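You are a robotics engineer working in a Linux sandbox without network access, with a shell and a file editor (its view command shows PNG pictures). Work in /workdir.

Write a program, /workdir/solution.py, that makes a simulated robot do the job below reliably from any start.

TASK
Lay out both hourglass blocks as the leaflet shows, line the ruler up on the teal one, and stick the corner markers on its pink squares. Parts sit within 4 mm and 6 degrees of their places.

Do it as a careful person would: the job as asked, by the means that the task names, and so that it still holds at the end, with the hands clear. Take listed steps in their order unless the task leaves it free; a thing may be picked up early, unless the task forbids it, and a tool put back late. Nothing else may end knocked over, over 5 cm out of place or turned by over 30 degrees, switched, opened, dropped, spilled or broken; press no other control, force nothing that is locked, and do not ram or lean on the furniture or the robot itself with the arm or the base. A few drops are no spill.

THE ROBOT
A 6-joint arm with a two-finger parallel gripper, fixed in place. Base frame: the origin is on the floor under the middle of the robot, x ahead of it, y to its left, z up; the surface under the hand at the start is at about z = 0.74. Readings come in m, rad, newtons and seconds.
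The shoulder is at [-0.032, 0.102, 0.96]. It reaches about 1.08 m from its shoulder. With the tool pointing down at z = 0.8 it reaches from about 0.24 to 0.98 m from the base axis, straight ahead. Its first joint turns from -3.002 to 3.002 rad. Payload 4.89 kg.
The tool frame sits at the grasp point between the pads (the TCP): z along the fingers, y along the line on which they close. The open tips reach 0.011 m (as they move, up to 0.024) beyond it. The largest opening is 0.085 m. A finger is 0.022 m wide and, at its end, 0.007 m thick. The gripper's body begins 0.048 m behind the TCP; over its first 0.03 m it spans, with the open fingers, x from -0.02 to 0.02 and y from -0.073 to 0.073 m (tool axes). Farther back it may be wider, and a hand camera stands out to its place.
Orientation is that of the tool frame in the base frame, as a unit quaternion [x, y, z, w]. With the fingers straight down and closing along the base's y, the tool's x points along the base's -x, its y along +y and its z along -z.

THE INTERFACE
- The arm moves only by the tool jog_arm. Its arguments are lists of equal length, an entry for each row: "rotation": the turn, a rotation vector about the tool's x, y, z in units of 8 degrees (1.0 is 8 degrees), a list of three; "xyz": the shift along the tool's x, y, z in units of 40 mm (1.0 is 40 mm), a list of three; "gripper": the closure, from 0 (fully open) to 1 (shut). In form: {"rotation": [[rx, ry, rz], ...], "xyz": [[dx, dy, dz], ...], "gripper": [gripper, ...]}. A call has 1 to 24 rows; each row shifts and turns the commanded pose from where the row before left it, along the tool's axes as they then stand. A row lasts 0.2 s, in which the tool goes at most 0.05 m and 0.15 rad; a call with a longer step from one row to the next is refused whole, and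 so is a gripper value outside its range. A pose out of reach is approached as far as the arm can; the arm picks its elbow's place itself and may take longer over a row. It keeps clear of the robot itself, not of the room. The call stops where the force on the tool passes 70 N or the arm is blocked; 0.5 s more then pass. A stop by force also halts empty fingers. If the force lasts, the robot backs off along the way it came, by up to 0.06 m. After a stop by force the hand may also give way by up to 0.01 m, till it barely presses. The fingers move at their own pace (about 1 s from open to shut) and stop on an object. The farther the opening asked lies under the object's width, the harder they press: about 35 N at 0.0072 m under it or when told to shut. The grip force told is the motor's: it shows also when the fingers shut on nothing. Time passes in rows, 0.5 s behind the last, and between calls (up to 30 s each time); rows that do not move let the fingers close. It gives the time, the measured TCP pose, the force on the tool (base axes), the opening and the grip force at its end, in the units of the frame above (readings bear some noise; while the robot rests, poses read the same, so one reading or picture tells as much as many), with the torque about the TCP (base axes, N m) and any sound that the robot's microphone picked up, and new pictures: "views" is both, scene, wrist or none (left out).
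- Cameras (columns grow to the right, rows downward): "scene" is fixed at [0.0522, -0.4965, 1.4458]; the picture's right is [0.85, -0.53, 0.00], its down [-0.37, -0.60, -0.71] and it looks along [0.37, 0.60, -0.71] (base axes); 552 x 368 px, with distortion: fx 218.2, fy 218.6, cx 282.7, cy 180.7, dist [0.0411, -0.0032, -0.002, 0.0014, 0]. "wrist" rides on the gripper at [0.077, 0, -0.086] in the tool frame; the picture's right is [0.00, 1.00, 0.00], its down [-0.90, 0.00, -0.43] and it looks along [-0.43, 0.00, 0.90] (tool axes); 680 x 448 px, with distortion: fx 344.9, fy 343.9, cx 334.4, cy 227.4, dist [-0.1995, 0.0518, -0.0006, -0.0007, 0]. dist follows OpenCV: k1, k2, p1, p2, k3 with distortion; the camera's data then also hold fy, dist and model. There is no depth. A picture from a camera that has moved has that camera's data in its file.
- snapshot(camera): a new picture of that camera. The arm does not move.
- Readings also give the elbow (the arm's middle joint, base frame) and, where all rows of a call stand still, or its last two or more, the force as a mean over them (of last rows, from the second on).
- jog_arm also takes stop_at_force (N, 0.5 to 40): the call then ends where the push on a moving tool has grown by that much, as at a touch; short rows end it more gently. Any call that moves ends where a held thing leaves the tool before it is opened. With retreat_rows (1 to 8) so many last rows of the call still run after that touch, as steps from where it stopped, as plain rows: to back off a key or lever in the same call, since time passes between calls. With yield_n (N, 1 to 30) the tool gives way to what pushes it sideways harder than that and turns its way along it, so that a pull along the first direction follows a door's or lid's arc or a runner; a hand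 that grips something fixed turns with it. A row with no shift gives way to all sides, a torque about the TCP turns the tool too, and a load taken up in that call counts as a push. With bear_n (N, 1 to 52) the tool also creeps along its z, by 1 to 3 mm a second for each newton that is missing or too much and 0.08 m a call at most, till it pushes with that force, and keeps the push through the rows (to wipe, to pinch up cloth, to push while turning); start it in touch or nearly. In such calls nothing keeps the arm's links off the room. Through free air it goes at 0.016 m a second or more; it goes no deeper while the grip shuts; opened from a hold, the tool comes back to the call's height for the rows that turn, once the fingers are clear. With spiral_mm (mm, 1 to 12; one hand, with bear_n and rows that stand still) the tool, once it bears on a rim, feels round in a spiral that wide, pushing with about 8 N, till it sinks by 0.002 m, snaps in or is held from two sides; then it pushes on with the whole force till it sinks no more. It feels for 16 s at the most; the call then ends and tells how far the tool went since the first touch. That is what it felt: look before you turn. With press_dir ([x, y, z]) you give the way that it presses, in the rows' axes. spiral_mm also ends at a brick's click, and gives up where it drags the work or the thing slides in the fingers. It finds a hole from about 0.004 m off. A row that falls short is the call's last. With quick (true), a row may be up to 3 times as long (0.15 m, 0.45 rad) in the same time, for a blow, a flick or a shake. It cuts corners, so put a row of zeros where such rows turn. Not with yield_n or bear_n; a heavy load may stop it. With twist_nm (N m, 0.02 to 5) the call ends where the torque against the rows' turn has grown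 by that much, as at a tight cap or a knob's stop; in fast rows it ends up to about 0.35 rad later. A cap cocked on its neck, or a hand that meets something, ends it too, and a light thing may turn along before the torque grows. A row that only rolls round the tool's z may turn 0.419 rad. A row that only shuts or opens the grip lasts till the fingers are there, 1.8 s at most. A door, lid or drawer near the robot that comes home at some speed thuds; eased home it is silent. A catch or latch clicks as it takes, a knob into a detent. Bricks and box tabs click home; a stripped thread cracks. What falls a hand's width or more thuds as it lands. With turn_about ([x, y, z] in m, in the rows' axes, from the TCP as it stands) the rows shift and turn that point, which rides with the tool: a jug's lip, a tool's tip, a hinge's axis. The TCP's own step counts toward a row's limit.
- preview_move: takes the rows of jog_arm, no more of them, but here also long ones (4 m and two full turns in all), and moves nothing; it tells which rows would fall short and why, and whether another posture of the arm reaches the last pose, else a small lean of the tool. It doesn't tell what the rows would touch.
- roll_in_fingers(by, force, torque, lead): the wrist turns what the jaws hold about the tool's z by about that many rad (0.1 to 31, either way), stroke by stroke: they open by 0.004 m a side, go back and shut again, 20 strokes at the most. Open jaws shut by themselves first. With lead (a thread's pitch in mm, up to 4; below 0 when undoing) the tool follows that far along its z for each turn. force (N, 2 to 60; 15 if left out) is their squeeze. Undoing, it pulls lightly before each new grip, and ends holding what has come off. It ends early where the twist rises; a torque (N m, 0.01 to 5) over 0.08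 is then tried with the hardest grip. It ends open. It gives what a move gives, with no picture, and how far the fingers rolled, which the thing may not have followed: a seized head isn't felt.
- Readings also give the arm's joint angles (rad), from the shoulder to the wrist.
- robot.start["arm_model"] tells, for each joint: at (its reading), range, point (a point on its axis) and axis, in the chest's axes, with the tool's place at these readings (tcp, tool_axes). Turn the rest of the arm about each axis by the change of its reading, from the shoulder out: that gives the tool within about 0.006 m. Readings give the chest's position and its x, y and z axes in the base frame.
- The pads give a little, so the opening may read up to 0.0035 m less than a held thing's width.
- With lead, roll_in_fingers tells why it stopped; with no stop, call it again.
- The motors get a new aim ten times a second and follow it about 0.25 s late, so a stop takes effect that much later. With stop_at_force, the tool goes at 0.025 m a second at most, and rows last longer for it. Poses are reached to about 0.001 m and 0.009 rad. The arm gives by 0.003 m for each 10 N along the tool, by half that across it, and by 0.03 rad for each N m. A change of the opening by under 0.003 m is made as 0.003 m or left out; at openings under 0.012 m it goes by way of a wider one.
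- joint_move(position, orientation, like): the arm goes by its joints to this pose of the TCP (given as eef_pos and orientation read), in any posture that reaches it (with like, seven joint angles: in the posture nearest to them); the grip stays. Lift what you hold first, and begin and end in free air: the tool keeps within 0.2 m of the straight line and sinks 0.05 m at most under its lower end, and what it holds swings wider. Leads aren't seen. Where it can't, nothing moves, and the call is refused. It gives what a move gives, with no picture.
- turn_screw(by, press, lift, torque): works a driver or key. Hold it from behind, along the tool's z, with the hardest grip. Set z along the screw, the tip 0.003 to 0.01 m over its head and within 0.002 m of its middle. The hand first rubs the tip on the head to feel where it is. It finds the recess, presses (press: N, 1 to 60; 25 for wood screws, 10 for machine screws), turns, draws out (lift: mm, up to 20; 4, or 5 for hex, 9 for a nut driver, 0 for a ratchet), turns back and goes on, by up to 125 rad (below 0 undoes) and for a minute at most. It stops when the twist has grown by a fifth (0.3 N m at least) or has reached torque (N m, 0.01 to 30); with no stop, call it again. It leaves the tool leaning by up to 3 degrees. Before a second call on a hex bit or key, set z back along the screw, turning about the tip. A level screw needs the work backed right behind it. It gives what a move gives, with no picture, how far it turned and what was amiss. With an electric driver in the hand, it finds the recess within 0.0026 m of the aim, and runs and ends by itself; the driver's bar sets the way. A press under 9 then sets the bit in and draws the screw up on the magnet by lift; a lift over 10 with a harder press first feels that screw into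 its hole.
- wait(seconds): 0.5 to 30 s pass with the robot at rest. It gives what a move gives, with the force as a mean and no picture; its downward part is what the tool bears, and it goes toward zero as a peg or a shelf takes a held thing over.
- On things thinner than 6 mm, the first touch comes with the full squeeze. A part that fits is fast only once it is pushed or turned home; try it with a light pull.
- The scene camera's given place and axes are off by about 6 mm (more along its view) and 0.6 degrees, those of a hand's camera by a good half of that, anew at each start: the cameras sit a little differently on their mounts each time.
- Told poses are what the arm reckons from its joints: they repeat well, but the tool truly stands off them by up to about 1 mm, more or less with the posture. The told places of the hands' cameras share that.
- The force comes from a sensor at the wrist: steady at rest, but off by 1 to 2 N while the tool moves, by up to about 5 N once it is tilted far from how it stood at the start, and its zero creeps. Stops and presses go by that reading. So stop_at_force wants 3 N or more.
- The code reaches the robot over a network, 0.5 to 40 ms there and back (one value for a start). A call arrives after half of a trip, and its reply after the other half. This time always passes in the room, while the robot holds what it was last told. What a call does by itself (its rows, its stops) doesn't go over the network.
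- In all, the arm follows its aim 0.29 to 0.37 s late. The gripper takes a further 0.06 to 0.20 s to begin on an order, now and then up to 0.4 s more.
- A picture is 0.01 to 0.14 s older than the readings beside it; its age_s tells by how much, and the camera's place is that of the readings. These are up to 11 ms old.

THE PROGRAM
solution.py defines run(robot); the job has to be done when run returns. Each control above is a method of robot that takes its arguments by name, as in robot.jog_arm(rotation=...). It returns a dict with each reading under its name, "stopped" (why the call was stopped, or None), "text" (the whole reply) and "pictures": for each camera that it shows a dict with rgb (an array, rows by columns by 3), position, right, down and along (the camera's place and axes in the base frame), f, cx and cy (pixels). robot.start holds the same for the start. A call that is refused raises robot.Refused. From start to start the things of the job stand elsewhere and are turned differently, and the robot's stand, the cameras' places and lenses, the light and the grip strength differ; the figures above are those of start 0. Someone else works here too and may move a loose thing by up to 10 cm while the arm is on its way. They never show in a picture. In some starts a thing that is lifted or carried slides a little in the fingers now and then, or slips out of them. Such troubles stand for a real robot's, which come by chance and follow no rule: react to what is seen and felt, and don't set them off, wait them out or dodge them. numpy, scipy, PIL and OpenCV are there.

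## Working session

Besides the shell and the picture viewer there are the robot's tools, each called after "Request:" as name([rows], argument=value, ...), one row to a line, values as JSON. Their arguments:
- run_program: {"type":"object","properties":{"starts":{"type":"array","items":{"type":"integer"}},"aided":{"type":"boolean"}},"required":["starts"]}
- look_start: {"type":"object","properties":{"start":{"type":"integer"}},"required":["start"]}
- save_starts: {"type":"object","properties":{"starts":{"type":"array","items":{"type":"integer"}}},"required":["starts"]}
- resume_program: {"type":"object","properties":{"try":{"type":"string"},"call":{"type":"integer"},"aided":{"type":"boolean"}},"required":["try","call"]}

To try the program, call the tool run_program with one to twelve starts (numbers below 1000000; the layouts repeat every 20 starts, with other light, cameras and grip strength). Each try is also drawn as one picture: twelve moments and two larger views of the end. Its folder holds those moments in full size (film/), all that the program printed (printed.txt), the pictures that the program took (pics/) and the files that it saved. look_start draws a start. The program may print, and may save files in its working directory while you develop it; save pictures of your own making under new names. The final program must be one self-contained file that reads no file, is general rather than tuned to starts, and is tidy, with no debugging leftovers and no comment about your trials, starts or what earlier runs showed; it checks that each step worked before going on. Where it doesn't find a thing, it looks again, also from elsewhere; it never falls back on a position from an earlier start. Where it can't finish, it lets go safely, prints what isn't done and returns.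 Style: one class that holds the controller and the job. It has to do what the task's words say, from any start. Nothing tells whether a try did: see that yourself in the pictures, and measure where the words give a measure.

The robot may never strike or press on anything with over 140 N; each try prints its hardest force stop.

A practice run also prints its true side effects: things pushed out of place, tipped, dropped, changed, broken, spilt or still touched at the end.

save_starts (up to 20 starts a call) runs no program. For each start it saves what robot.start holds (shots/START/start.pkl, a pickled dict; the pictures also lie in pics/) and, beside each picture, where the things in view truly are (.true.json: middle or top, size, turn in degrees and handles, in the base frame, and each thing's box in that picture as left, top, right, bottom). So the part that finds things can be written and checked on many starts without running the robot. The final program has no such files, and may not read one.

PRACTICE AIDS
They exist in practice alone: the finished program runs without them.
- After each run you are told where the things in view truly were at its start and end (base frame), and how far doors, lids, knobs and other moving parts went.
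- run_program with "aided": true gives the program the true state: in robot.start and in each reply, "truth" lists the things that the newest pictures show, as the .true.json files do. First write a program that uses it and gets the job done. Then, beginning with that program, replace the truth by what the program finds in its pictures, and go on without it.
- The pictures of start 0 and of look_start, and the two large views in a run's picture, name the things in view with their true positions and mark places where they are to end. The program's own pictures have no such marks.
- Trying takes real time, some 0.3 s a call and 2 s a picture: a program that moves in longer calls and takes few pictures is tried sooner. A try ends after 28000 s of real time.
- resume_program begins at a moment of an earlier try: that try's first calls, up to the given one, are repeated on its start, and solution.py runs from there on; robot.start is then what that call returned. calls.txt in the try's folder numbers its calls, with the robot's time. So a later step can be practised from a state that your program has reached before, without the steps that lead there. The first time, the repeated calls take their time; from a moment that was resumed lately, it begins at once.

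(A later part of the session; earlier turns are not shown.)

```bash
cd /workdir && ls runs | tail -30 && cat trace_dev.py && cat odd.sh && cat t_truth.py
```

```text
008_start0
009_start0
009_start1
009_start2
009_start3
010_start0
010_start1
010_start3
010_start6
011_start0
012_start1
012_start15
012_start6
012_start7
013_start1
014_start1
014_start18
014_start6
014_start9
015_start204
015_start205
015_start208
015_start210
015_start211
015_start212
015_start213
015_start214
015_start216
015_start217
015_start219
# ---- development tracing (not part of the final program)
import pickle as _pk, time as _t, functools as _f
np.set_printoptions(suppress=True,precision=1,linewidth=170)
def _p(p): return '(%.1f %.1f %.1f y%.1f t%.1f)'%(*(p[:3,3]*1000),yaw_of(p)/DEG,tilt_of(p)/DEG)
import builtins as _b
_T=[]
def print(*a):
    _T.append(' '.join(map(str,a)))
    if _L.get('loud') or _T[-1].startswith(('Not done','All parts','The ')): _b.print(*a)
_V=[]; _L={'truth':None,'n':0}
class _Robot:
    def __init__(s,r): s.r=r; s.start=r.start; s.Refused=r.Refused
    def __getattr__(s,k):
        f=getattr(s.r,k)
        def g(**kw):
            o=f(**kw); _L['n']+=1
            if o.get('truth') and k=='snapshot': _L['truth']=o['truth']
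            _V.append((k,kw,o))
            if o.get('stopped') and 'changed by as much' not in o['stopped']: print('   STOPPED',_L['n'],o['stopped'][:150],o.get('ft_force'))
            for l in o['text'].split('\n'):
                if 'sound' in l or 'hear' in l or 'click' in l or 'thud' in l: print('   SOUND',_L['n'],l[:150])
            if k=='preview_move' and 'would fall short' in o['text']: print('   short',o['text'][17:130])
            return o
        return g
def _wrap(name,say):
    f=getattr(HourglassJob,name)
    def g(self,*a,**k):
        r=f(self,*a,**k); t=say(self,r,*a)
        if t: print('%4.0f #%d %s %s'%(self.state['time'],_L['n'],name,t))
        return r
    setattr(HourglassJob,name,g)
def _err(s,st):
    p=s.part_of(st); e=between(s.goal_of(st),p.pose); d=between(s.board,p.pose)[:2,3]-between(s.board,s.goal_of(st))[:2,3]
    return '%d:%.1f,%.1f,%.1f'%([i for i,x in enumerate(s.steps) if x is st][0],*(d*1000),wrap(yaw_of(e),np.pi/2 if st.kind=='marker' else 2*np.pi)/DEG)
_wrap('find_board',lambda s,r:_p(s.board) if r is not None else 'NONE')
_wrap('calibrate',lambda s,r,v:'%s %s mount %s'%(r,_p(s.board),s.mount[:3,3]*1000))
_wrap('get_ready',lambda s,r:'mat '+_p(s.mat))
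def _loose(s): return ' '.join('%s-%s'%(p.colour[0],p.kind[0])+str((between(s.mat,p.pose)[:3,3]*1000).round().astype(int).tolist()).replace(' ','') for p in s.parts if not p.step)
_wrap('survey',lambda s,r,*a:_loose(s))
_wrap('sight',lambda s,r,p:'%s %s %s'%(p.colour,p.kind,_p(p.pose) if r is not None else 'GONE'))
_wrap('pick',lambda s,r,p,g,v:'%s %s w %.1f'%(r or 'FAILED',_p(p.pose),s.opening()*1000)+(' in hand '+_p(p.in_hand) if r else ''))
_wrap('see_held',lambda s,r,v:'%s %s sup %.2f'%(r or 'FAILED',_p(s.held.in_hand),s.support(v,s.shapes[s.held.kind],v.hand@s.held.in_hand,'patch' if s.held.kind=='patch' else None)))
_wrap('follow',lambda s,r,*a:('MISS %s'%((s.hand()[:3,3]-s.aim[:3,3])*1000)) if np.linalg.norm(s.hand()[:3,3]-s.aim[:3,3])>0.0035 else None)
_wrap('first_in_reach',lambda s,r,p,c:None if r is None or (r.lean==0 and r.gap>0.007 and r.cost<20) else 'CHOICE turn %.0f lean %.0f gap %.0f off %.0f w %.0f'%(yaw_of(r.spot)/DEG,r.lean/DEG,r.gap/MM,r.offset/MM,r.width/MM))
_wrap('hover',lambda s,r,g:None if r else 'FAILED')
_wrap('find_board_again',lambda s,r:'AGAIN %s'%r)
_wrap('board_in',lambda s,r,*a:('BOARD SEARCH '+(_p(r) if r is not None else 'none')) if s.mat is not None else None)
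_wrap('set_aside',lambda s,r,*a:'ASIDE')
_wrap('make_room',lambda s,r,*a:'ROOM')
_wrap('lower',lambda s,r,g:'%s dz %.1f'%(r or 'FAILED',((s.hand()@s.held.in_hand)[2,3]-g[2,3])*1000) if s.held else 'LOST')
_wrap('clear_away',lambda s,r,p:'CLEAR')
_wrap('scan',lambda s,r,p,g:'SCAN '+_loose(s) if g<0.4 else None)
_wrap('slide',lambda s,r,p,sh:'%s %s'%(r or 'FAILED',sh*1000))
_wrap('measure',lambda s,r,v,p:None if any(q is p for q in s.parts) else 'MISSING '+p.step.name)
_wrap('inspect',lambda s,r,b:' '.join(_err(s,st) for st in s.steps if st.block==b and s.part_of(st))+' B'+_p(s.board))
_STATE=None
def _main(j): j.run()
def run(robot):
    if _STATE:
        import base64,zlib
        j=HourglassJob.__new__(HourglassJob); d=_pk.loads(zlib.decompress(base64.b64decode(_STATE))); _L['n']=d.pop('n'); vars(j).update(d); j.robot=_Robot(robot); j.shapes=j.kit_shapes(); j.get_ready=lambda:True
    else: j=HourglassJob(_Robot(robot))
    _L['loud']=type(robot).__name__=='Fake'; _L['job']=j; t0=_t.process_time()
    try: _main(j)
    finally:
        print('cpu %.0f s, pictures %d'%(_t.process_time()-t0,sum(k=='snapshot' for k,_,_ in _V)))
        if type(robot).__name__!='Fake':
            for k,kw,o in _V:
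                for p in (o.get('pictures') or {}).values(): p['rgb']=None
            open('trace.txt','w').write('\n'.join(_T)+'\n')
            _pk.dump((dict(robot.start),_V),open('log.pkl','wb'))
#!/bin/bash
# odd.sh RUNDIR [n]: the unusual lines of a trace
grep -E "FAILED|MISS |CHOICE|GONE|SEARCH|ASIDE|LOST|MISSING|ROOM|CLEAR|STOPPED|SOUND|SCAN|AGAIN|NONE|False|refused|Not done|All parts|cpu" $1/trace.txt | cut -c1-${3:-140} | head -${2:-25}
"""true final errors of aided runs, from the last truth seen for each laid part"""
import sys,pickle
from core import *
def errors(T):
    b=next(t for t in T if 'layout' in t['name']); B=frame(*b['centre'][:2],0.76,b['yaw']*DEG); out=[]; ruler=None
    for s in HourglassJob.leaflet_steps():
        G=(ruler if s.kind=='marker' else B)@s.place
        C=[t for t in T if s.kind in t['name'] and (s.kind=='ruler' or s.colour in t['name'])]
        t=min(C,key=lambda t:np.linalg.norm(G[:2,3]-t['centre'][:2]))
        if s.kind=='ruler': ruler=frame(*t['centre'][:2],0.768,t['yaw']*DEG)
        out.append((np.linalg.norm(G[:2,3]-t['centre'][:2])*1000,abs(wrap(t['yaw']-yaw_of(G)/DEG,90 if s.kind=='marker' else 360)),t['centre'][2]))
    return np.array(out)
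if __name__=='__main__':
    for d in sys.argv[1:]:
        st,L=pickle.load(open(d+'/log.pkl','rb')); T=[t for k,kw,o in L[-6:][::-1] for t in o.get('truth') or []]
        E=errors(T); print(d,'max %.1f mm %.0f deg'%tuple(E[:,:2].max(0)),E[:,0].round(1).tolist())
```

```bash
cd /workdir && sed -n 420,800p solution.py
```

```text
        height, width = view.hidden.shape
        inside = np.all((pixels > margin) & (pixels < (width - 1 - margin, height - 1 - margin)), axis=-1)
        return inside & (self.sample(view.hidden, pixels) == 0)

    @staticmethod
    def edge_field(rgb):
        """Each pixel's edge direction, its angle doubled, at a length that saturates with contrast."""
        image = cv2.GaussianBlur(np.log(rgb + 20), (0, 0), 0.8)
        dx, dy = (cv2.Sobel(image, cv2.CV_32F, *order, scale=1 / 8) for order in ((1, 0), (0, 1)))
        xx, yy, xy = (dx * dx).sum(axis=2), (dy * dy).sum(axis=2), (dx * dy).sum(axis=2)
        field = np.dstack([yy - xx, -2 * xy]) / (xx + yy + 0.04 ** 2)[..., None]
        return cv2.GaussianBlur(field, (0, 0), 0.8)

    @staticmethod
    def doubled(directions):
        x, y = directions[:, 0], directions[:, 1]
        return np.stack([x * x - y * y, 2 * x * y], axis=1).astype(np.float32)

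    def drawn(self, view, shape, pose):
        """A shape's points in a picture: pixels, line directions and which of them can be seen."""
        points = transform(pose, shape.points)
        pixels = self.project(view, points)
        directions = self.project(view, transform(pose, shape.points + shape.tangents * MM)) - pixels
        directions /= np.linalg.norm(directions, axis=1, keepdims=True) + 1e-9
        facing = np.sum((shape.sides @ pose[:3, :3].T) * (self.camera(view)[:3, 3] - points), axis=1) >= 0
        return pixels, directions, facing & self.in_sight(view, pixels)

    def colour_at(self, view, points):
        """The typical colour at those of the points that can be seen; None if most are hidden."""
        pixels = self.project(view, points)
        seen = self.in_sight(view, pixels, 1)
        return np.median(self.sample(view.rgb, pixels[seen]), axis=0) + 3 if seen.mean() > 0.3 else None

    # ------------------------------------------------------------------ finding shapes

    def matches(self, view, shape, area, half_size, cell, yaws, count, least):
        """Level poses in the plane of `area` at which the shape's top lines lie on edges, best first."""
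        top = ~shape.sides.any(axis=1) | (shape.points[:, 2] == FENCE_HEIGHT)
        points, tangents = shape.points[top], shape.tangents[top]
        radius = int(np.linalg.norm(points[:, :2], axis=1).max() / cell) + 2
        cells = (np.array(half_size) / cell).astype(int)
        xs, ys = (np.arange(-n - radius, n + radius + 1) * cell for n in cells)
        plane = np.dstack([*np.meshgrid(xs, ys), np.full((len(ys), len(xs)), np.median(points[:, 2]))])
        pixels = self.project(view, transform(area, plane))
        pixel_size = np.linalg.norm(self.camera(view)[:3, 3] - area[:3, 3]) / view.focal[0]
        smooth = cv2.GaussianBlur(view.rgb, (0, 0), max(0.3, 0.4 * cell / pixel_size))
        seen = cv2.erode(self.in_sight(view, pixels, 1).astype(np.uint8), np.ones((5, 5), np.uint8))
        field = self.edge_field(self.sample(smooth, pixels)) * seen[..., None]
        best = np.full((2 * cells[1] + 1, 2 * cells[0] + 1), -1.0, np.float32)
        best_yaw = np.zeros_like(best)
        for yaw in yaws:
            spots = (transform(frame(yaw=yaw), points)[:, :2] / cell).round().astype(int) + radius
            stencil = np.zeros((2 * radius + 1, 2 * radius + 1, 2), np.float32)
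            np.add.at(stencil, (spots[:, 1], spots[:, 0]), self.doubled(transform(frame(yaw=yaw), tangents)))
            score = cv2.matchTemplate(field, stencil, cv2.TM_CCORR) / len(points)
            best_yaw[score > best] = yaw
            best = np.maximum(best, score)
        peaks = np.argwhere((best == cv2.dilate(best, np.ones((9, 9), np.uint8))) & (best > least))
        peaks = peaks[np.argsort(-best[tuple(peaks.T)])][:count]
        return [area @ frame(xs[col + radius], ys[row + radius], 0, best_yaw[row, col]) for row, col in peaks]

    def best_shift(self, view, shape, pose, shifts):
        """How well one of the shifts brings the shape's lines onto edges, and the pose after it."""
        pixels, directions, seen = self.drawn(view, shape, pose)
        if seen.sum() < 10:
            return 0.0, pose
        moves = self.project(view, pose[:3, 3] + shifts) - self.project(view, pose[:3, 3])
        field = self.sample(view.field, pixels[seen][None] + moves[:, None])
        scores = np.einsum("spc,pc->s", field, self.doubled(directions[seen])) / (seen.sum() + 10)
        return scores.max(), frame(*shifts[scores.argmax()]) @ pose

    def search(self, views, shape, poses, radius, spread):
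        """The best fit that starts from one of the poses, shifted level by up to `radius`.

        The first view tells the shift, and a second one how far along the line of sight the shape is.
        """
        sight = poses[0][:3, 3] - self.camera(views[0])[:3, 3]
        step = 1.5 * np.linalg.norm(sight) / views[0].focal[0]
        offsets = np.arange(-int(radius / step), int(radius / step) + 1) * step
        across = np.array(list(product(offsets, offsets, [0.0])))
        along = np.arange(-25, 26)[:, None] * MM * sight / np.linalg.norm(sight)
        scored = []
        for pose in poses:
            total = 0.0
            for view, shifts in zip(views, (across, along)):
                score, pose = self.best_shift(view, shape, pose, shifts)
                total += score
            scored.append((total, pose))
        best = sorted(scored, key=lambda entry: -entry[0])[:len(poses) // 40 + 1]
        return max((self.fit(views, shape, pose, spread, (4, 3, 2, 2)) for _, pose in best),
                   key=lambda pose: sum(self.support(view, shape, pose) for view in views))

    def trace(self, view, shape, pose, reach):
        """Looks across each line, `reach` pixels to both sides, for where the picture really has it."""
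        pixels, directions, seen = self.drawn(view, shape, pose)
        index = np.flatnonzero(seen)
        if len(index) == 0:
            return None
        pixels, directions, kinds = pixels[index], directions[index], shape.kinds[index, None]
        normals = directions[:, ::-1] * (-1, 1)
        across = np.arange(-2 * reach - 7, 2 * reach + 8) / 2
        grid = (pixels[:, None, None] + across[None, :, None, None] * normals[:, None, None]
                + np.array([-1.5, 0, 1.5])[None, None, :, None] * directions[:, None, None])
        profile = cv2.GaussianBlur(self.sample(view.rgb, grid).mean(axis=2), (7, 1), 1.2)
        grey = profile.mean(axis=2)
        edge = np.linalg.norm(profile[:, 5:-3] - profile[:, 3:-5], axis=2) / np.sqrt(3)
        ridge = (grey[:, 4:-4] - (grey[:, 8:] + grey[:, :-8]) / 2) * kinds
        response = np.where(kinds == 0, edge, ridge) / (grey.mean(axis=1, keepdims=True) + 20)
        left, middle, right = response[:, :-2], response[:, 1:-1], response[:, 2:]
        across = across[5:-5]
        appeal = np.where((middle >= left) & (middle > right) & (middle > 0), middle / (abs(middle) + 0.06), 0)
        pick = np.arange(len(index)), np.argmax(appeal * np.exp(-(across / reach) ** 2), axis=1)
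        bend = np.minimum(left[pick] - 2 * middle[pick] + right[pick], -1e-6)
        offset = across[pick[1]] + np.clip(0.25 * (left[pick] - right[pick]) / bend, -0.5, 0.5)
        strength = np.where(appeal[pick] > 0, middle[pick], 0)
        return SimpleNamespace(view=view, index=index, normals=normals, offset=offset, strength=strength,
                               pixels=pixels + offset[:, None] * normals)

    def fit(self, views, shape, guess, spread, reaches=(4, 2, 2), mount_spread=None):
        """The pose at which the shape's lines lie best on those in the views.

        `spread` tells how far the pose may differ from the guess, along and about its own axes.
        With `mount_spread` the camera's mounting is fitted as well.
        """
        spread = np.array([*spread, *(mount_spread or ())]) + 1e-9
        first_mount, values = self.mount, np.zeros(len(spread))

        def poses(values):
            change = values * spread
            mount = first_mount @ twist(change[6:9], change[9:]) if mount_spread else first_mount
            return guess @ twist(change[:3], change[3:6]), mount

        def misses(values, traces):
            pose, mount = poses(values)
            return np.concatenate([
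                np.sum((self.project(t.view, transform(pose, shape.points[t.index]), t.view.told @ mount)
                        - t.pixels) * t.normals, axis=1) for t in traces])

        for reach in reaches:
            traces = [t for t in (self.trace(view, shape, poses(values)[0], reach) for view in views) if t]
            if not traces:
                break
            strength = np.concatenate([t.strength for t in traces])
            miss = misses(values, traces)
            slopes = np.stack([misses(values + step, traces) - miss for step in np.eye(len(values)) * 0.01], 1) * 100
            change = np.zeros(len(values))
            for scale in (reach / 2, reach / 3, reach / 4, reach / 4):
                weight = strength ** 2 / (strength ** 2 + 0.03 ** 2) / (1 + ((miss + slopes @ change) / scale) ** 2)
                change = -np.linalg.solve(slopes.T * weight @ slopes + np.eye(len(values)),
                                          slopes.T * weight @ miss + values)
            values = values + change
            self.mount = poses(values)[1]
        return poses(values)[0]

    def support(self, view, shape, pose, kind=None):
        """The share of the shape's points that lie on a line in the picture.

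        For a patch or marker it is the least share among its sides, each of which has to be in sight.
        """
        traced = self.trace(view, shape, pose, 2)
        if traced is None or len(traced.index) < 20:
            return 0.0
        good = (abs(traced.offset) < 1.2) & (traced.strength > 0.02)
        if kind not in ("patch", "marker"):
            return good.mean()
        lines, shares = len(OUTLINE[kind]), []
        for line in range(lines):
            # A top edge may not stand out from the side below it, whose foot then shows instead.
            options = [good[shape.lines[traced.index] == twin] for twin in (line, line + lines)]
            shares.append(max(option.sum() / max(len(option), 5) for option in options))
        return min(shares)

    def colour_of(self, view, kind, pose):
        """The colour of a patch or marker, or "pink" for a ruler's squares; None if it is none of the kit's."""
        if kind == "ruler":
            colours = [self.colour_at(view, transform(pose, at_height(square(PINK_HALF / 2, x, y), 0)))
                       for x, y in PINK_SQUARES]
            pink = [c[0] > 1.12 * c[1] and c[2] > 0.92 * c[1] for c in colours if c is not None]
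            return "pink" if sum(pink) >= 2 else None
        inside = self.colour_at(view, self.scaled_outline(kind, pose, 0.3, 0.65))
        if inside is None:
            return None
        green, blue = np.log(inside[1] / inside[0]), np.log(inside[2] / inside[1])
        if kind == "patch" and green > 0.3 and blue < 0.27:
            return "teal"
        if kind == "patch" and blue > 0.32:
            return "navy"
        return "white" if abs(green) < 0.24 and abs(blue) < 0.27 and inside[2] > 80 else None

    @staticmethod
    def scaled_outline(kind, pose, *scales):
        """Points on a part's top outline, shrunk or grown about its middle."""
        outline = OUTLINE[kind]
        middle = outline.mean(axis=0)
        rim = np.linspace(outline, np.roll(outline, -1, axis=0), 8, endpoint=False).reshape(-1, 2) - middle
        return transform(pose, at_height(np.vstack([middle + rim * scale for scale in scales]), THICKNESS[kind]))

    def stands_out(self, view, part, pose):
        """Whether a part's top is even and unlike what is round it, which printed outlines and letters are not."""
        tones = []
        for scales in ((0.3, 0.6), (1.5 if part.kind == "patch" else 2.0,)):
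            pixels = self.project(view, self.scaled_outline(part.kind, pose, *scales))
            pixels = pixels[self.in_sight(view, pixels, 1)]
            if len(pixels) < 6:
                return False
            tones.append(np.log(self.sample(view.rgb, pixels) + 20))
        top = np.median(tones[0], axis=0)
        inside, outside = (np.linalg.norm(tone - top, axis=1) for tone in tones)
        unlike = top[2] - tones[1][:, 2] > 0.08 if part.colour == "white" else outside > 0.15
        return np.mean(unlike) > 0.6 and np.percentile(inside, 75) < 0.6 * np.median(outside)

    def is_there(self, view, part, pose):
        """Whether the picture shows the part at this pose."""
        return (self.support(view, self.shapes[part.kind], pose, part.kind) > 0.5
                and self.colour_of(view, part.kind, pose) == part.colour
                and (part.kind == "ruler" or self.stands_out(view, part, pose)))

    @staticmethod
    def variants(kind, pose, tilts=()):
        """A part's pose, turned about its middle by small steps and tilted every way by each of the tilts."""
        grain, count = {"patch": (3, 5), "marker": (7.5, 6), "ruler": (1.5, 8)}[kind]
        leans = [(0, 0, 0)] + [(tilt * np.cos(way), tilt * np.sin(way), 0)
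                               for tilt in np.array(tilts) * DEG for way in np.arange(0, 360, 30) * DEG]
        middle = UP * THICKNESS[kind] / 2
        return [pose @ twist(middle, lean) @ frame(*-middle, turn * grain * DEG)
                for turn in range(-count, count + 1) for lean in leans]

    def locate(self, views, part):
        """A part's pose from two views, looked for lying flat and then leaning; None if it isn't there."""
        kind, shape = part.kind, self.shapes[part.kind]

        def merit(pose):
            if any(self.is_mirage(view, part, pose) or not self.is_there(view, part, pose) for view in views):
                return 0.0
            return np.mean([self.support(view, shape, pose, sides) for view in views for sides in (None, kind)])

        poses = [self.search(views, shape, self.variants(kind, levelled(part.pose)), 15 * MM, ANY_WAY)]
        flat = self.fit(views, shape, self.settled(part, poses[0]), FLAT)
        if merit(flat) > max(0.8, merit(poses[0]) - 0.06):
            return flat
        poses.append(self.search(views, shape, self.variants(kind, levelled(part.pose), TILTS[kind]), 15 * MM, ANY_WAY))
        poses += [self.fit(views, shape, frame(z=rise * MM) @ poses[-1], ANY_WAY, (6, 4, 2, 2)) for rise in (-3, 3, 6)]
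        best = max(poses, key=merit)
        if merit(flat) > max(0.0, merit(best) - 0.06):
            return flat
        return best if merit(best) > 0 else None

    def parts_in(self, view, kind, area, half_size):
        """The parts of a kind that lie in a level area, the clearest first."""
        shape, found = self.shapes[kind], []
        cell, yaws, least = {"patch": (2 * MM, np.arange(0, 360, 5), 0.3),
                             "marker": (1.5 * MM, np.arange(0, 90, 10), 0.25),
                             "ruler": (2 * MM, np.arange(0, 360, 2), 0.1)}[kind]
        for guess in self.matches(view, shape, area, half_size, cell, yaws * DEG, 40, least):
            if self.colour_of(view, kind, guess) is None or any(distance(guess, p.pose) < 15 * MM for p in found):
                continue
            pose = self.fit([view], shape, guess, (0.005, 0.005, 0.004, 0.1, 0.1, 0.1), (6, 4, 2, 2))
            part = SimpleNamespace(kind=kind, colour=self.colour_of(view, kind, pose), pose=pose, step=None,
                                   support=self.support(view, shape, pose, kind))
            if part.colour and self.is_there(view, part, pose):
                found.append(part)
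        return sorted(found, key=lambda part: -part.support)[:1 if kind == "ruler" else None]

    # ------------------------------------------------------------------ the board

    def board_guesses(self):
        """Where the scene camera sees something dark of the board's size, with its front toward the robot."""
        view = self.view_of(self.robot.start["pictures"]["scene"], on_hand=False)
        area = frame(0.55, 0.0, DESK_HEIGHT + MAT_THICKNESS + BOARD_THICKNESS)
        rim = np.linspace(BOARD, np.roll(BOARD, -1, axis=0), 8).reshape(-1, 2)
        guesses = []
        for pose in self.matches(view, self.shapes["rim"], area, (0.4, 0.7), 5 * MM,
                                 np.arange(0, 180, 3) * DEG, 12, 0.25):
            inside, outside = (self.colour_at(view, transform(pose, at_height(rim * scale, 0))) for scale in (0.7, 1.3))
            if inside is not None and outside is not None and inside[0] < 0.7 * outside[0]:
                facing_away = pose[:2, 1] @ (pose[:2, 3] - self.base_axis) < 0
                guesses.append(pose @ frame(yaw=np.pi * facing_away))
        return guesses[:3]

    def board_in(self, view, area, half_size, yaws, height_spread=0.0):
        """The board's pose in a picture, or None."""
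        shape, best, best_support = self.shapes["board"], None, 0.55
        for guess in self.matches(view, shape, area, half_size, 3 * MM, yaws, 4, 0.08):
            pose = self.fit([view], shape, guess, (0.01, 0.01, height_spread, 0, 0, 0.05), (8, 6, 4, 2, 2))
            support = self.support(view, shape, pose)
            if support > best_support and self.drawn(view, shape, pose)[2].sum() > 100:
                best, best_support = pose, support
        return best

    def find_board(self):
        """Looks where the scene camera points to, and failing that round the front of the robot."""
        height = DESK_HEIGHT + MAT_THICKNESS + BOARD_THICKNESS
        sweep = [frame(*self.base_axis, height, bearing) @ frame(x=reach, yaw=-np.pi / 2)
                 for reach in (0.55, 0.7) for bearing in np.array([0, 30, 60, -30]) * DEG]
        for guess in self.board_guesses() + sweep:
            pose = self.looking_at(guess[:3, 3], yaw_of(guess) + np.pi / 2, 0.46)
            if abs(self.wrist_turn(pose)) < WRIST_LIMIT and self.reachable(pose):
                self.travel(pose, pose[2, 3])
                view = self.look()
                self.board = self.board_in(view, guess, (0.25, 0.2), np.arange(0, 360, 2) * DEG, 0.01)
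                if self.board is not None:
                    return view
        return None

    def calibrate(self, first_view):
        """Learns how the hand's camera really sits from views of the board; tells whether they agree."""
        views, shape = [first_view], self.shapes["board"]
        for yaw, pitch, roll, gap in ((0, -15, 0, 0.26), (0, 10, 20, 0.24), (80, 10, 0, 0.24),
                                      (-80, 10, 0, 0.24), (0, 10, -20, 0.24)):
            pose = self.looking_at(self.board[:3, 3], yaw_of(self.board) + (90 + yaw) * DEG, gap,
                                   pitch * DEG, roll * DEG)
            if self.can_look_from(pose) and self.move(pose):
                views.append(self.look())
        self.mount = np.eye(4)
        pose = self.fit(views, shape, self.board, (0.01, 0.01, 0.01, 0.002, 0.002, 0.05), (14, 10, 6, 4, 2, 2),
                        mount_spread=(0.004, 0.004, 0.006, 0.01, 0.01, 0.01))
        self.board = levelled(pose)
        if len(views) > 3 and min(self.support(view, shape, pose) for view in views) > 0.65:
            return True
        self.mount = np.eye(4)
        return False

    def track_board(self, view):
        """Updates the board's pose, and that of what is laid on it, from a picture; tells whether it shows there."""
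        shape = self.shapes["board"]
        held = [self.cover(self.held.kind, view.hand @ self.held.in_hand)] if self.held else []
        uncovered = self.behind(view, held + [self.cover(part.kind, part.pose) for part in self.parts])
        pose = self.fit([uncovered], shape, self.board, FLAT, (6, 4, 2, 2))
        if self.support(uncovered, shape, pose) < 0.6 or self.drawn(uncovered, shape, pose)[2].sum() < 60:
            pose = self.board_in(self.behind(view, held), self.board, (0.13, 0.13), np.arange(-45, 46, 1.5) * DEG)
            if pose is None:
                return False
        for part in self.parts:
            if part.step:
                part.pose = pose @ between(self.board, part.pose)
        self.board = pose
        return True

    def find_board_again(self):
        """Looks for the board from higher up, after it has gone from the close view."""
        for across, along in ((0, -0.03), (0, -0.15), (-0.15, -0.05), (0.15, -0.05)):
            place = transform(self.board, (across, along, 0))
            if self.track_board(self.look_at(place, yaw_of(self.mat) + np.pi / 2, 0.38)):
                return True
        return False

    # ------------------------------------------------------------------ the parts

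    @staticmethod
    def body(kind, pose, margin=0.0):
        """The corners of a part, grown sideways by a margin."""
        outline = (OUTLINE[kind][:, None] + square(margin)).reshape(-1, 2)
        return transform(pose, at_height(outline, 0, THICKNESS[kind]))

    def cover(self, kind, pose):
        """The corners of what can't be seen through in a part, with a margin; of the ruler, that is its knob."""
        if kind == "ruler":
            return transform(pose, at_height(square(13 * MM, *KNOB), 0, KNOB_TOP))
        return self.body(kind, pose, 2.5 * MM)

    def others(self, part):
        return [other for other in self.parts if other is not part]

    def obstacles(self, parts):
        """The corners of the mat, the board and the given parts, on all of which a finger could land."""
        fixed = [transform(self.mat, at_height(rectangle(*MAT), 0)), transform(self.board, at_height(BOARD, 0))]
        fixed += [transform(self.board, at_height(rectangle(*fence), FENCE_HEIGHT)) for fence in FENCES]
        return (fixed + [self.body(part.kind, part.pose) for part in parts]
                + [self.cover(part.kind, part.pose) for part in parts if part.kind == "ruler"])

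    def headroom(self, face, parts):
        """The least height of a flat face above the desk and above all that lies under it."""
        slope = np.linalg.lstsq(face[:, :2] - face[0, :2], face[:, 2] - face[0, 2], rcond=None)[0]
        heights = [face[0, 2] + (shared(face, other) - face[0, :2]) @ slope - other[:, 2].max()
                   for other in self.obstacles(parts)]
        return np.concatenate([face[:, 2] - (self.mat[2, 3] - MAT_THICKNESS), *heights]).min()

    def clearance(self, part, pose):
        """How far the middle of a part's underside would be above the desk, the boards, the ruler and what is laid."""
        solid = [other for other in self.others(part) if other.step or other.kind == "ruler"]
        return self.headroom(transform(pose, at_height(OUTLINE[part.kind] / 2, 0)), solid)
```

```bash
cd /workdir && sed -n 800,1100p solution.py
```

```text
        return self.headroom(transform(pose, at_height(OUTLINE[part.kind] / 2, 0)), solid)

    def settled(self, part, pose):
        """The pose laid flat on what is under it."""
        level = frame(*transform(pose, UP * THICKNESS[part.kind])[:2], pose[2, 3], yaw_of(pose))
        return frame(z=-self.clearance(part, level)) @ level

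    def is_mirage(self, view, part, pose):
        """Whether an outline is only made of print and glare: it reaches into things, or the ruler's lines cross it."""
        inside = self.scaled_outline(part.kind, pose, 0.2, 0.35, 0.5)
        on_ruler = any(overlap(inside, self.body(p.kind, p.pose)) for p in self.others(part) if p.kind == "ruler")
        lines = np.linalg.norm(self.sample(view.field, self.project(view, inside)), axis=1).mean()
        return self.clearance(part, pose) < -2.7 * MM or on_ruler and lines > 0.2

    def twin_of(self, view, seen):
        """The known part, if any, that a sighting shows again."""
        def apart(part):
            tops = np.array([transform(p.pose, UP * THICKNESS[p.kind]) for p in (part, seen)])
            scale = np.linalg.norm(tops[1] - self.camera(view)[:3, 3]) / view.focal[0]
            return np.linalg.norm(np.subtract(*self.project(view, tops))) * scale

        return next((part for part in self.parts if (part.kind, part.colour) == (seen.kind, seen.colour)
                     and (part.kind == "ruler" or apart(part) < 15 * MM)), None)

    def is_on_print(self, seen):
        """Whether a sighting lies on the board or the ruler, whose lines can look like a part."""
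        grounds = [self.body("ruler", part.pose) for part in self.parts if part.kind == "ruler"]
        return any(overlap(self.body(seen.kind, seen.pose), ground)
                   for ground in [transform(self.board, at_height(BOARD, 0)), *grounds])

    def forget(self, part):
        self.parts = self.others(part)

    def scan(self, place, gap):
        """Looks at a place on the desk and notes the parts round it, on the mat or on top of the blocks."""
        area = frame(*place[:2], self.mat[2, 3], yaw_of(self.mat))
        target = area[:3, 3], yaw_of(area) + np.pi / 2, gap
        views, areas = [self.look_at(*target)], [(area, (0.58 * gap, 0.5 * gap))]
        if any(part.step for part in self.parts) and distance(area, self.board) < 0.3:
            areas.insert(0, (self.board @ frame(z=THICKNESS["patch"]), BOARD[2]))
        for kind, (area, half_size) in product(("ruler", "patch", "marker"), areas):
            for seen in self.parts_in(views[0], kind, area, half_size):
                twin, (x, y) = self.twin_of(views[0], seen), between(self.mat, seen.pose)[:2, 3]
                if twin and twin.step is None and seen.support > twin.support - 0.05:
                    twin.pose, twin.support = seen.pose, seen.support
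                if twin or y < DESK_FRONT - 0.01 or abs(x) < LEAFLET_HALF and y > 0.15:
                    continue
                if kind != "ruler" and self.is_on_print(seen):
                    if len(views) == 1:
                        views.append(self.look_at(*target, rolls=(15 * DEG, -15 * DEG)))
                    seen.pose = self.locate(views, seen)
                if seen.pose is not None and not self.twin_of(views[0], seen):
                    self.parts.append(seen)

    def survey(self, wanted=None):
        """Looks the desk over for loose parts; then again from nearer, till the wanted step has a promising one."""
        self.parts = [part for part in self.parts if part.step]
        for across in (0.0, 0.3, -0.32):
            self.scan(transform(self.mat, (across, -0.07, 0)), 0.47)
        further = [(0.0, 0.0), (-0.25, 0.03), (-0.25, -0.16), (-0.48, -0.14), (-0.48, 0.08), (0.0, -0.17),
                   (0.25, -0.16), (0.42, -0.14), (0.42, 0.08), (0.25, 0.03)]
        for place in further:
            if wanted is None or any(self.failures_at(part) == 0 for part in self.spares(wanted)):
                return
            self.scan(transform(self.mat, (*place, 0)), 0.3)

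    def spares(self, step):
        return [p for p in self.parts if p.step is None and (p.kind, p.colour) == (step.kind, step.colour)]

    def failures_at(self, part):
        """How often picking has failed where a part lies."""
        return sum(kind == part.kind and distance(pose, part.pose) < 20 * MM for kind, pose in self.failures)

    def free_spot(self, part):
        """The nearest level place on the mat that has room for a part and for the fingers round it."""
        cell = 5 * MM
        xs, ys = np.arange(MAT[0], MAT[2], cell), np.arange(MAT[1], MAT[3], cell)
        free = np.zeros((len(ys), len(xs)), np.uint8)
        free[1:-1, 1:-1] = 1
        for corners in self.obstacles(self.others(part))[1:]:
            cells = (transform(np.linalg.inv(self.mat), corners)[:, :2] - MAT[:2]) / cell
            cv2.fillConvexPoly(free, cv2.convexHull(cells.round().astype(np.int32)), 0)
        places = transform(self.mat, np.dstack([*np.meshgrid(xs, ys), np.zeros(free.shape)]))
        reach = np.linalg.norm(places[..., :2] - self.base_axis, axis=2)
        room = cv2.distanceTransform(free, cv2.DIST_L2, 5) * cell * ((reach > 0.34) & (reach < 0.88))
        needed = {"patch": 0.065, "marker": 0.04, "ruler": 0.11}[part.kind]
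        merit = np.minimum(room, needed) - 0.01 * np.linalg.norm(places - part.pose[:3, 3], axis=2)
        return places[np.unravel_index(np.argmax(merit), merit.shape)]

    # ------------------------------------------------------------------ picking

    def finger_room(self, hand, width, gap, but=None):
        """How far the fingertips stay above everything, both at a grip and opened by `gap` a side."""
        tips = [at_height(rectangle(-FINGER_HALF_WIDTH, side * opening / 2, FINGER_HALF_WIDTH,
                                    side * (opening / 2 + FINGER_THICKNESS)), -tip_reach(opening))
                for opening in (width, width + 2 * gap) for side in (-1, 1)]
        return min(self.headroom(transform(hand, tip), self.others(but)) for tip in tips)

    def grip_on(self, part, choice):
        """The hand's pose for gripping a part as low as the fingertips can go, and how far they had to rise for it."""
        grip = part.pose @ choice.spot @ twist(turn=(0, choice.lean, 0)) @ frame(z=tip_reach(choice.width))
        rise = max(0.0, 1.2 * MM - self.finger_room(grip, choice.width, choice.gap, part)) / grip[2, 2]
        return grip @ frame(z=rise), rise - 5 * MM * abs(choice.lean)

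    def release_pose(self, kind, goal, in_hand):
        """The hand's pose that puts a held part at a goal; a marker goes whichever way round suits the wrist."""
        turns = np.arange(4 if kind == "marker" else 1) * np.pi / 2
        return min((goal @ frame(yaw=turn) @ np.linalg.inv(in_hand) for turn in turns),
                   key=lambda pose: abs(self.wrist_turn(pose)))

    def suits_arm(self, hand, opening):
        return abs(self.wrist_turn(hand)) < WRIST_LIMIT and self.leaflet_overlap(hand, opening) < 20 * MM

    @staticmethod
    def grip_spots(kind):
        """Where on a part the fingertips can go, each with the width gripped there.

        The ruler is taken by its knob and a marker by its sides or corners. A patch is taken by its
        apex and long side or, just to get it out of a tight place, across one of its sharp corners.
        """
        turns = np.linspace(0, 2 * np.pi, {"patch": 2, "marker": 16, "ruler": 8}[kind], endpoint=False)
        if kind == "ruler":
            return [(frame(*KNOB, 12 * MM, turn), GRIP_WIDTH[kind]) for turn in turns]
        widths = GRIP_WIDTH[kind] * (abs(np.cos(turns)) + abs(np.sin(turns)))
        spots = [(frame(z=1.5 * MM, yaw=turn), width) for turn, width in zip(turns, widths)]
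        if kind == "patch":
            corners = (frame(*PATCH_CORNERS[0], 1.5 * MM, -22.5 * DEG), frame(*PATCH_CORNERS[2], 1.5 * MM, 202.5 * DEG))
            spots += [(corner @ frame(x=depth - FINGER_HALF_WIDTH, yaw=turn), 2 * depth * np.tan(22.5 * DEG))
                      for corner, depth, turn in product(corners, (58 * MM, 36 * MM), turns)]
        return spots

    def grip_cost(self, part, choice, goal):
        """How awkward a way to grip a part is, and to put it at its goal; infinite if there is no room for it."""
        (grip, rise), opening = self.grip_on(part, choice), choice.width + 2 * choice.gap
        if rise > MOST_RISE[part.kind] or not self.suits_arm(grip, opening):
            return np.inf
        release = self.release_pose(part.kind, goal, between(grip, part.pose))
        regrip = choice.width < GRIP_WIDTH[part.kind] - MM or not self.suits_arm(release, choice.width)
        cramped = (8 * MM - choice.gap + abs(choice.offset) + 2 * abs(choice.width - GRIP_WIDTH[part.kind])
                   + 4 * max(0.0, rise) + 4 * self.leaflet_overlap(grip, opening))
        return ((self.wrist_turn(grip) ** 2 + self.wrist_turn(release) ** 2) / 5 + 20 * regrip
                + cramped / (3 * MM) + 10 * abs(choice.lean) + 12 * abs(grip[2, 1]))

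    def grip_choices(self, part, goal):
        """The ways to grip a part for which the fingers and the wrist have room, the best first.

        The hand may lean about the closing line, to stand upright on a leaning part or to gain reach.
        """
        fits = np.array([(8, 0), (5, 0), (3, 0)] + [(4, -7), (4, 7)] * (part.kind == "marker")) * MM
        choices = []
        for spot, width in self.grip_spots(part.kind):
            slope = (part.pose @ spot)[2]
            leans = np.arctan2(slope[0], slope[2]) + np.array([0, -15, 15]) * DEG
            for lean in (0.0, *leans[abs(leans) > 4 * DEG]):
                options = [SimpleNamespace(spot=spot @ frame(x=offset), lean=lean, width=width, gap=gap, offset=offset)
                           for gap, offset in fits]
                for option in options:
                    option.cost = self.grip_cost(part, option, goal)
                choices.append(min(options, key=lambda option: option.cost))
        return sorted((choice for choice in choices if choice.cost < np.inf), key=lambda choice: choice.cost)

    def first_in_reach(self, part, choices):
        for choice in choices:
            grip = self.grip_on(part, choice)[0]
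            if self.reachable(grip @ frame(z=24 * MM), grip):
                return choice
        return None

    def sight(self, part):
        """Looks at a part from two sides and updates its pose; the pictures, or None if it isn't there."""
        place = transform(part.pose, (*KNOB, 0) if part.kind == "ruler" else (0, 0, 0))
        gap = {"patch": 0.2, "marker": 0.17, "ruler": 0.24}[part.kind]
        side = 20 * DEG * (-1) ** self.failures_at(part)
        views = [self.look_at(place, self.arm_heading(place), gap, rolls) for rolls in ((0.0,), (side, -side))]
        pose = self.locate(views, part)
        if pose is None:
            self.failures.append((part.kind, part.pose))
            self.forget(part)
            self.unsearched.append(place)
            return None
        part.pose = pose
        return views

    def pick(self, part, goal, views):
        """Picks up a part just sighted, in a way that suits its goal; tells whether it is in the hand."""
        kind, shape = part.kind, self.shapes[part.kind]
        choices = self.grip_choices(part, goal)
        choice = self.first_in_reach(part, choices[self.failures_at(part) % (len(choices) + 1):])
        self.failures.append((kind, part.pose))
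        if choice is None:
            if kind == "patch" and abs(part.pose[2, 3] - self.board[2, 3]) < MM:
                self.make_room(part)
            return False
        self.asked_opening = choice.width + 2 * choice.gap
        self.travel(self.grip_on(part, choice)[0] @ frame(z=24 * MM), self.travel_height())
        views = [*views, self.look()]
        pose = self.fit(views, shape, part.pose, ANY_WAY if tilt_of(part.pose) > 0.1 * DEG else FLAT)
        if self.support(views[-1], shape, pose) < 0.45:
            return False
        part.pose = pose
        grip, rise = self.grip_on(part, choice)
        above = KNOB_TOP - 8 * MM if kind == "ruler" else 10 * MM
        if rise > MOST_RISE[kind] + 0.5 * MM or not self.move_exactly(grip @ frame(z=above), 0.01):
            return False
        self.move(self.aim @ frame(z=-above), 3 * MM, stop_at_force=5)
        if between(grip, self.hand())[2, 3] < 2.5 * MM:
            narrowest = min(choice.width, GRIP_WIDTH[kind])
            self.set_opening(narrowest - 5 * MM)
            if narrowest - 3 * MM < self.opening() < choice.width + 3 * MM:
                self.failures.pop()
                self.forget(part)
                self.held, part.step, part.in_hand = part, None, between(self.hand(), part.pose)
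                self.move(frame(z=0.025) @ self.aim, 0.01)
                return self.still_held()
            self.set_opening(choice.width + 2 * choice.gap)
        self.move(self.aim @ frame(z=0.03), 0.015)
        return False

    def still_held(self):
        """Whether the fingers still press on the part; if not, the place under them has to be searched."""
        if self.held and self.opening() < self.asked_opening + 1.5 * MM:
            self.held = None
            self.unsearched.append(self.hand()[:3, 3])
        return self.held is not None

    def see_held(self, view):
        """Updates how the part sits in the fingers; tells whether the picture shows it there."""
        part, shape = self.held, self.shapes[self.held.kind]

        def support(pose):
            return self.support(view, shape, pose, "patch" if part.kind == "patch" else None)

        spread = (0.004, 0.002, 0.002, 0.02, 0.08, 0.05 if part.kind == "ruler" else 0.02)
        if part.kind == "marker":
            spread = (0.0003, 0, 0.0008, 0, 0.01, 0)
            part.in_hand = part.in_hand @ frame(yaw=wrap(yaw_of(part.in_hand), np.pi / 2) - yaw_of(part.in_hand))
        pose = self.fit([view], shape, view.hand @ part.in_hand, spread, (6, 4, 2, 2))
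        if support(pose) < 0.75 and part.kind != "marker":
            grip = twist(-UP * tip_reach(GRIP_WIDTH[part.kind]))
            slid = [view.hand @ grip @ twist(UP * drop, (0, pitch, 0)) @ frame(yaw=yaw) @ between(grip, part.in_hand)
                    for drop in (0, -3 * MM) for pitch in np.arange(-24, 25, 4) * DEG
                    for yaw in (np.arange(-15, 16, 1.5) * DEG if part.kind == "ruler" else (0,))]
            pose = max(pose, self.search([view], shape, slid, 12 * MM, spread), key=support)
        if support(pose) < 0.4:
            return False
        # A part can only have slid downward; a rise is an error along the line of sight.
        seen = between(view.hand, pose)
        sight = seen[:3, 3] - CAMERA_PLACE
        part.in_hand = twist(sight * min(0.0, part.in_hand[2, 3] - seen[2, 3]) / sight[2]) @ seen
        return True

    # ------------------------------------------------------------------ putting down

    def hover(self, goal):
        """Carries the held part to a little above a goal; tells whether it got there."""
        pose = frame(z=0.024) @ self.release_pose(self.held.kind, goal, self.held.in_hand)
        arrived = self.travel(pose, self.travel_height())
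        return self.still_held() and arrived

    def lower(self, goal):
        """Lowers the held part onto a goal; tells whether it got there with nothing in its way."""
        release = self.release_pose(self.held.kind, goal, self.held.in_hand)
        if self.move_exactly(frame(z=11 * MM) @ release, 0.01):
            press = 1.5 * MM if self.held.kind == "marker" else 2.5 * MM
            self.move(frame(z=-11 * MM - press) @ self.aim, 2 * MM, stop_at_force=3)
        return self.still_held() and self.hand()[2, 3] < release[2, 3] + 3 * MM

    def let_go(self, height):
        """Opens the fingers from a part that rests at a height, and draws the hand back."""
        part, self.held = self.held, None
        landed = self.hand() @ part.in_hand
        part.pose = frame(landed[0, 3], landed[1, 3], height, yaw_of(landed))
        self.parts.append(part)
        self.set_opening(self.opening() + 5 * MM)
        self.move(frame(z=0.03) @ self.aim, 0.01)

    def set_aside(self, goal_yaw):
        """Puts the held part on a free spot of the mat, turned toward a yaw as far as the wrist allows."""
        part = self.held
        if tilt_of(part.in_hand) > MOST_LEAN:
            lowest = self.body(part.kind, part.in_hand)[:, 2].min()
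            part.in_hand = frame(*part.in_hand[:2, 3], lowest, yaw_of(part.in_hand))
        part.pose = self.hand() @ part.in_hand
        spot = self.free_spot(part)
        goals = [frame(*spot, goal_yaw + turn * DEG) for turn in (0, 30, -30, 60, -60, 90, -90, 135, -135, 180)]
        goal = next((goal for goal in goals
                     if self.suits_arm(self.release_pose(part.kind, goal, part.in_hand), self.opening())), goals[0])
        self.hover(goal)
        if self.held:
            self.lower(goal)
        if self.held:
            self.let_go(goal[2, 3])

    def slide(self, part, shift):
        """Slides a patch over the board, the shut fingers pressing lightly on it; tells whether that went well."""
        top = self.scaled_outline(part.kind, part.pose, 1).mean(axis=0)
        touch = frame(*top[:2], top[2] + tip_reach(0), self.arm_heading(top))
        self.asked_opening = 0.0
        self.travel(frame(z=12 * MM) @ touch, self.travel_height())
        self.move(frame(z=-3 * MM) @ touch, 2 * MM, stop_at_force=3)
        start, pressing = self.hand(), bool(self.state["stopped"]) and self.hand()[2, 3] < touch[2, 3] + 3 * MM
```

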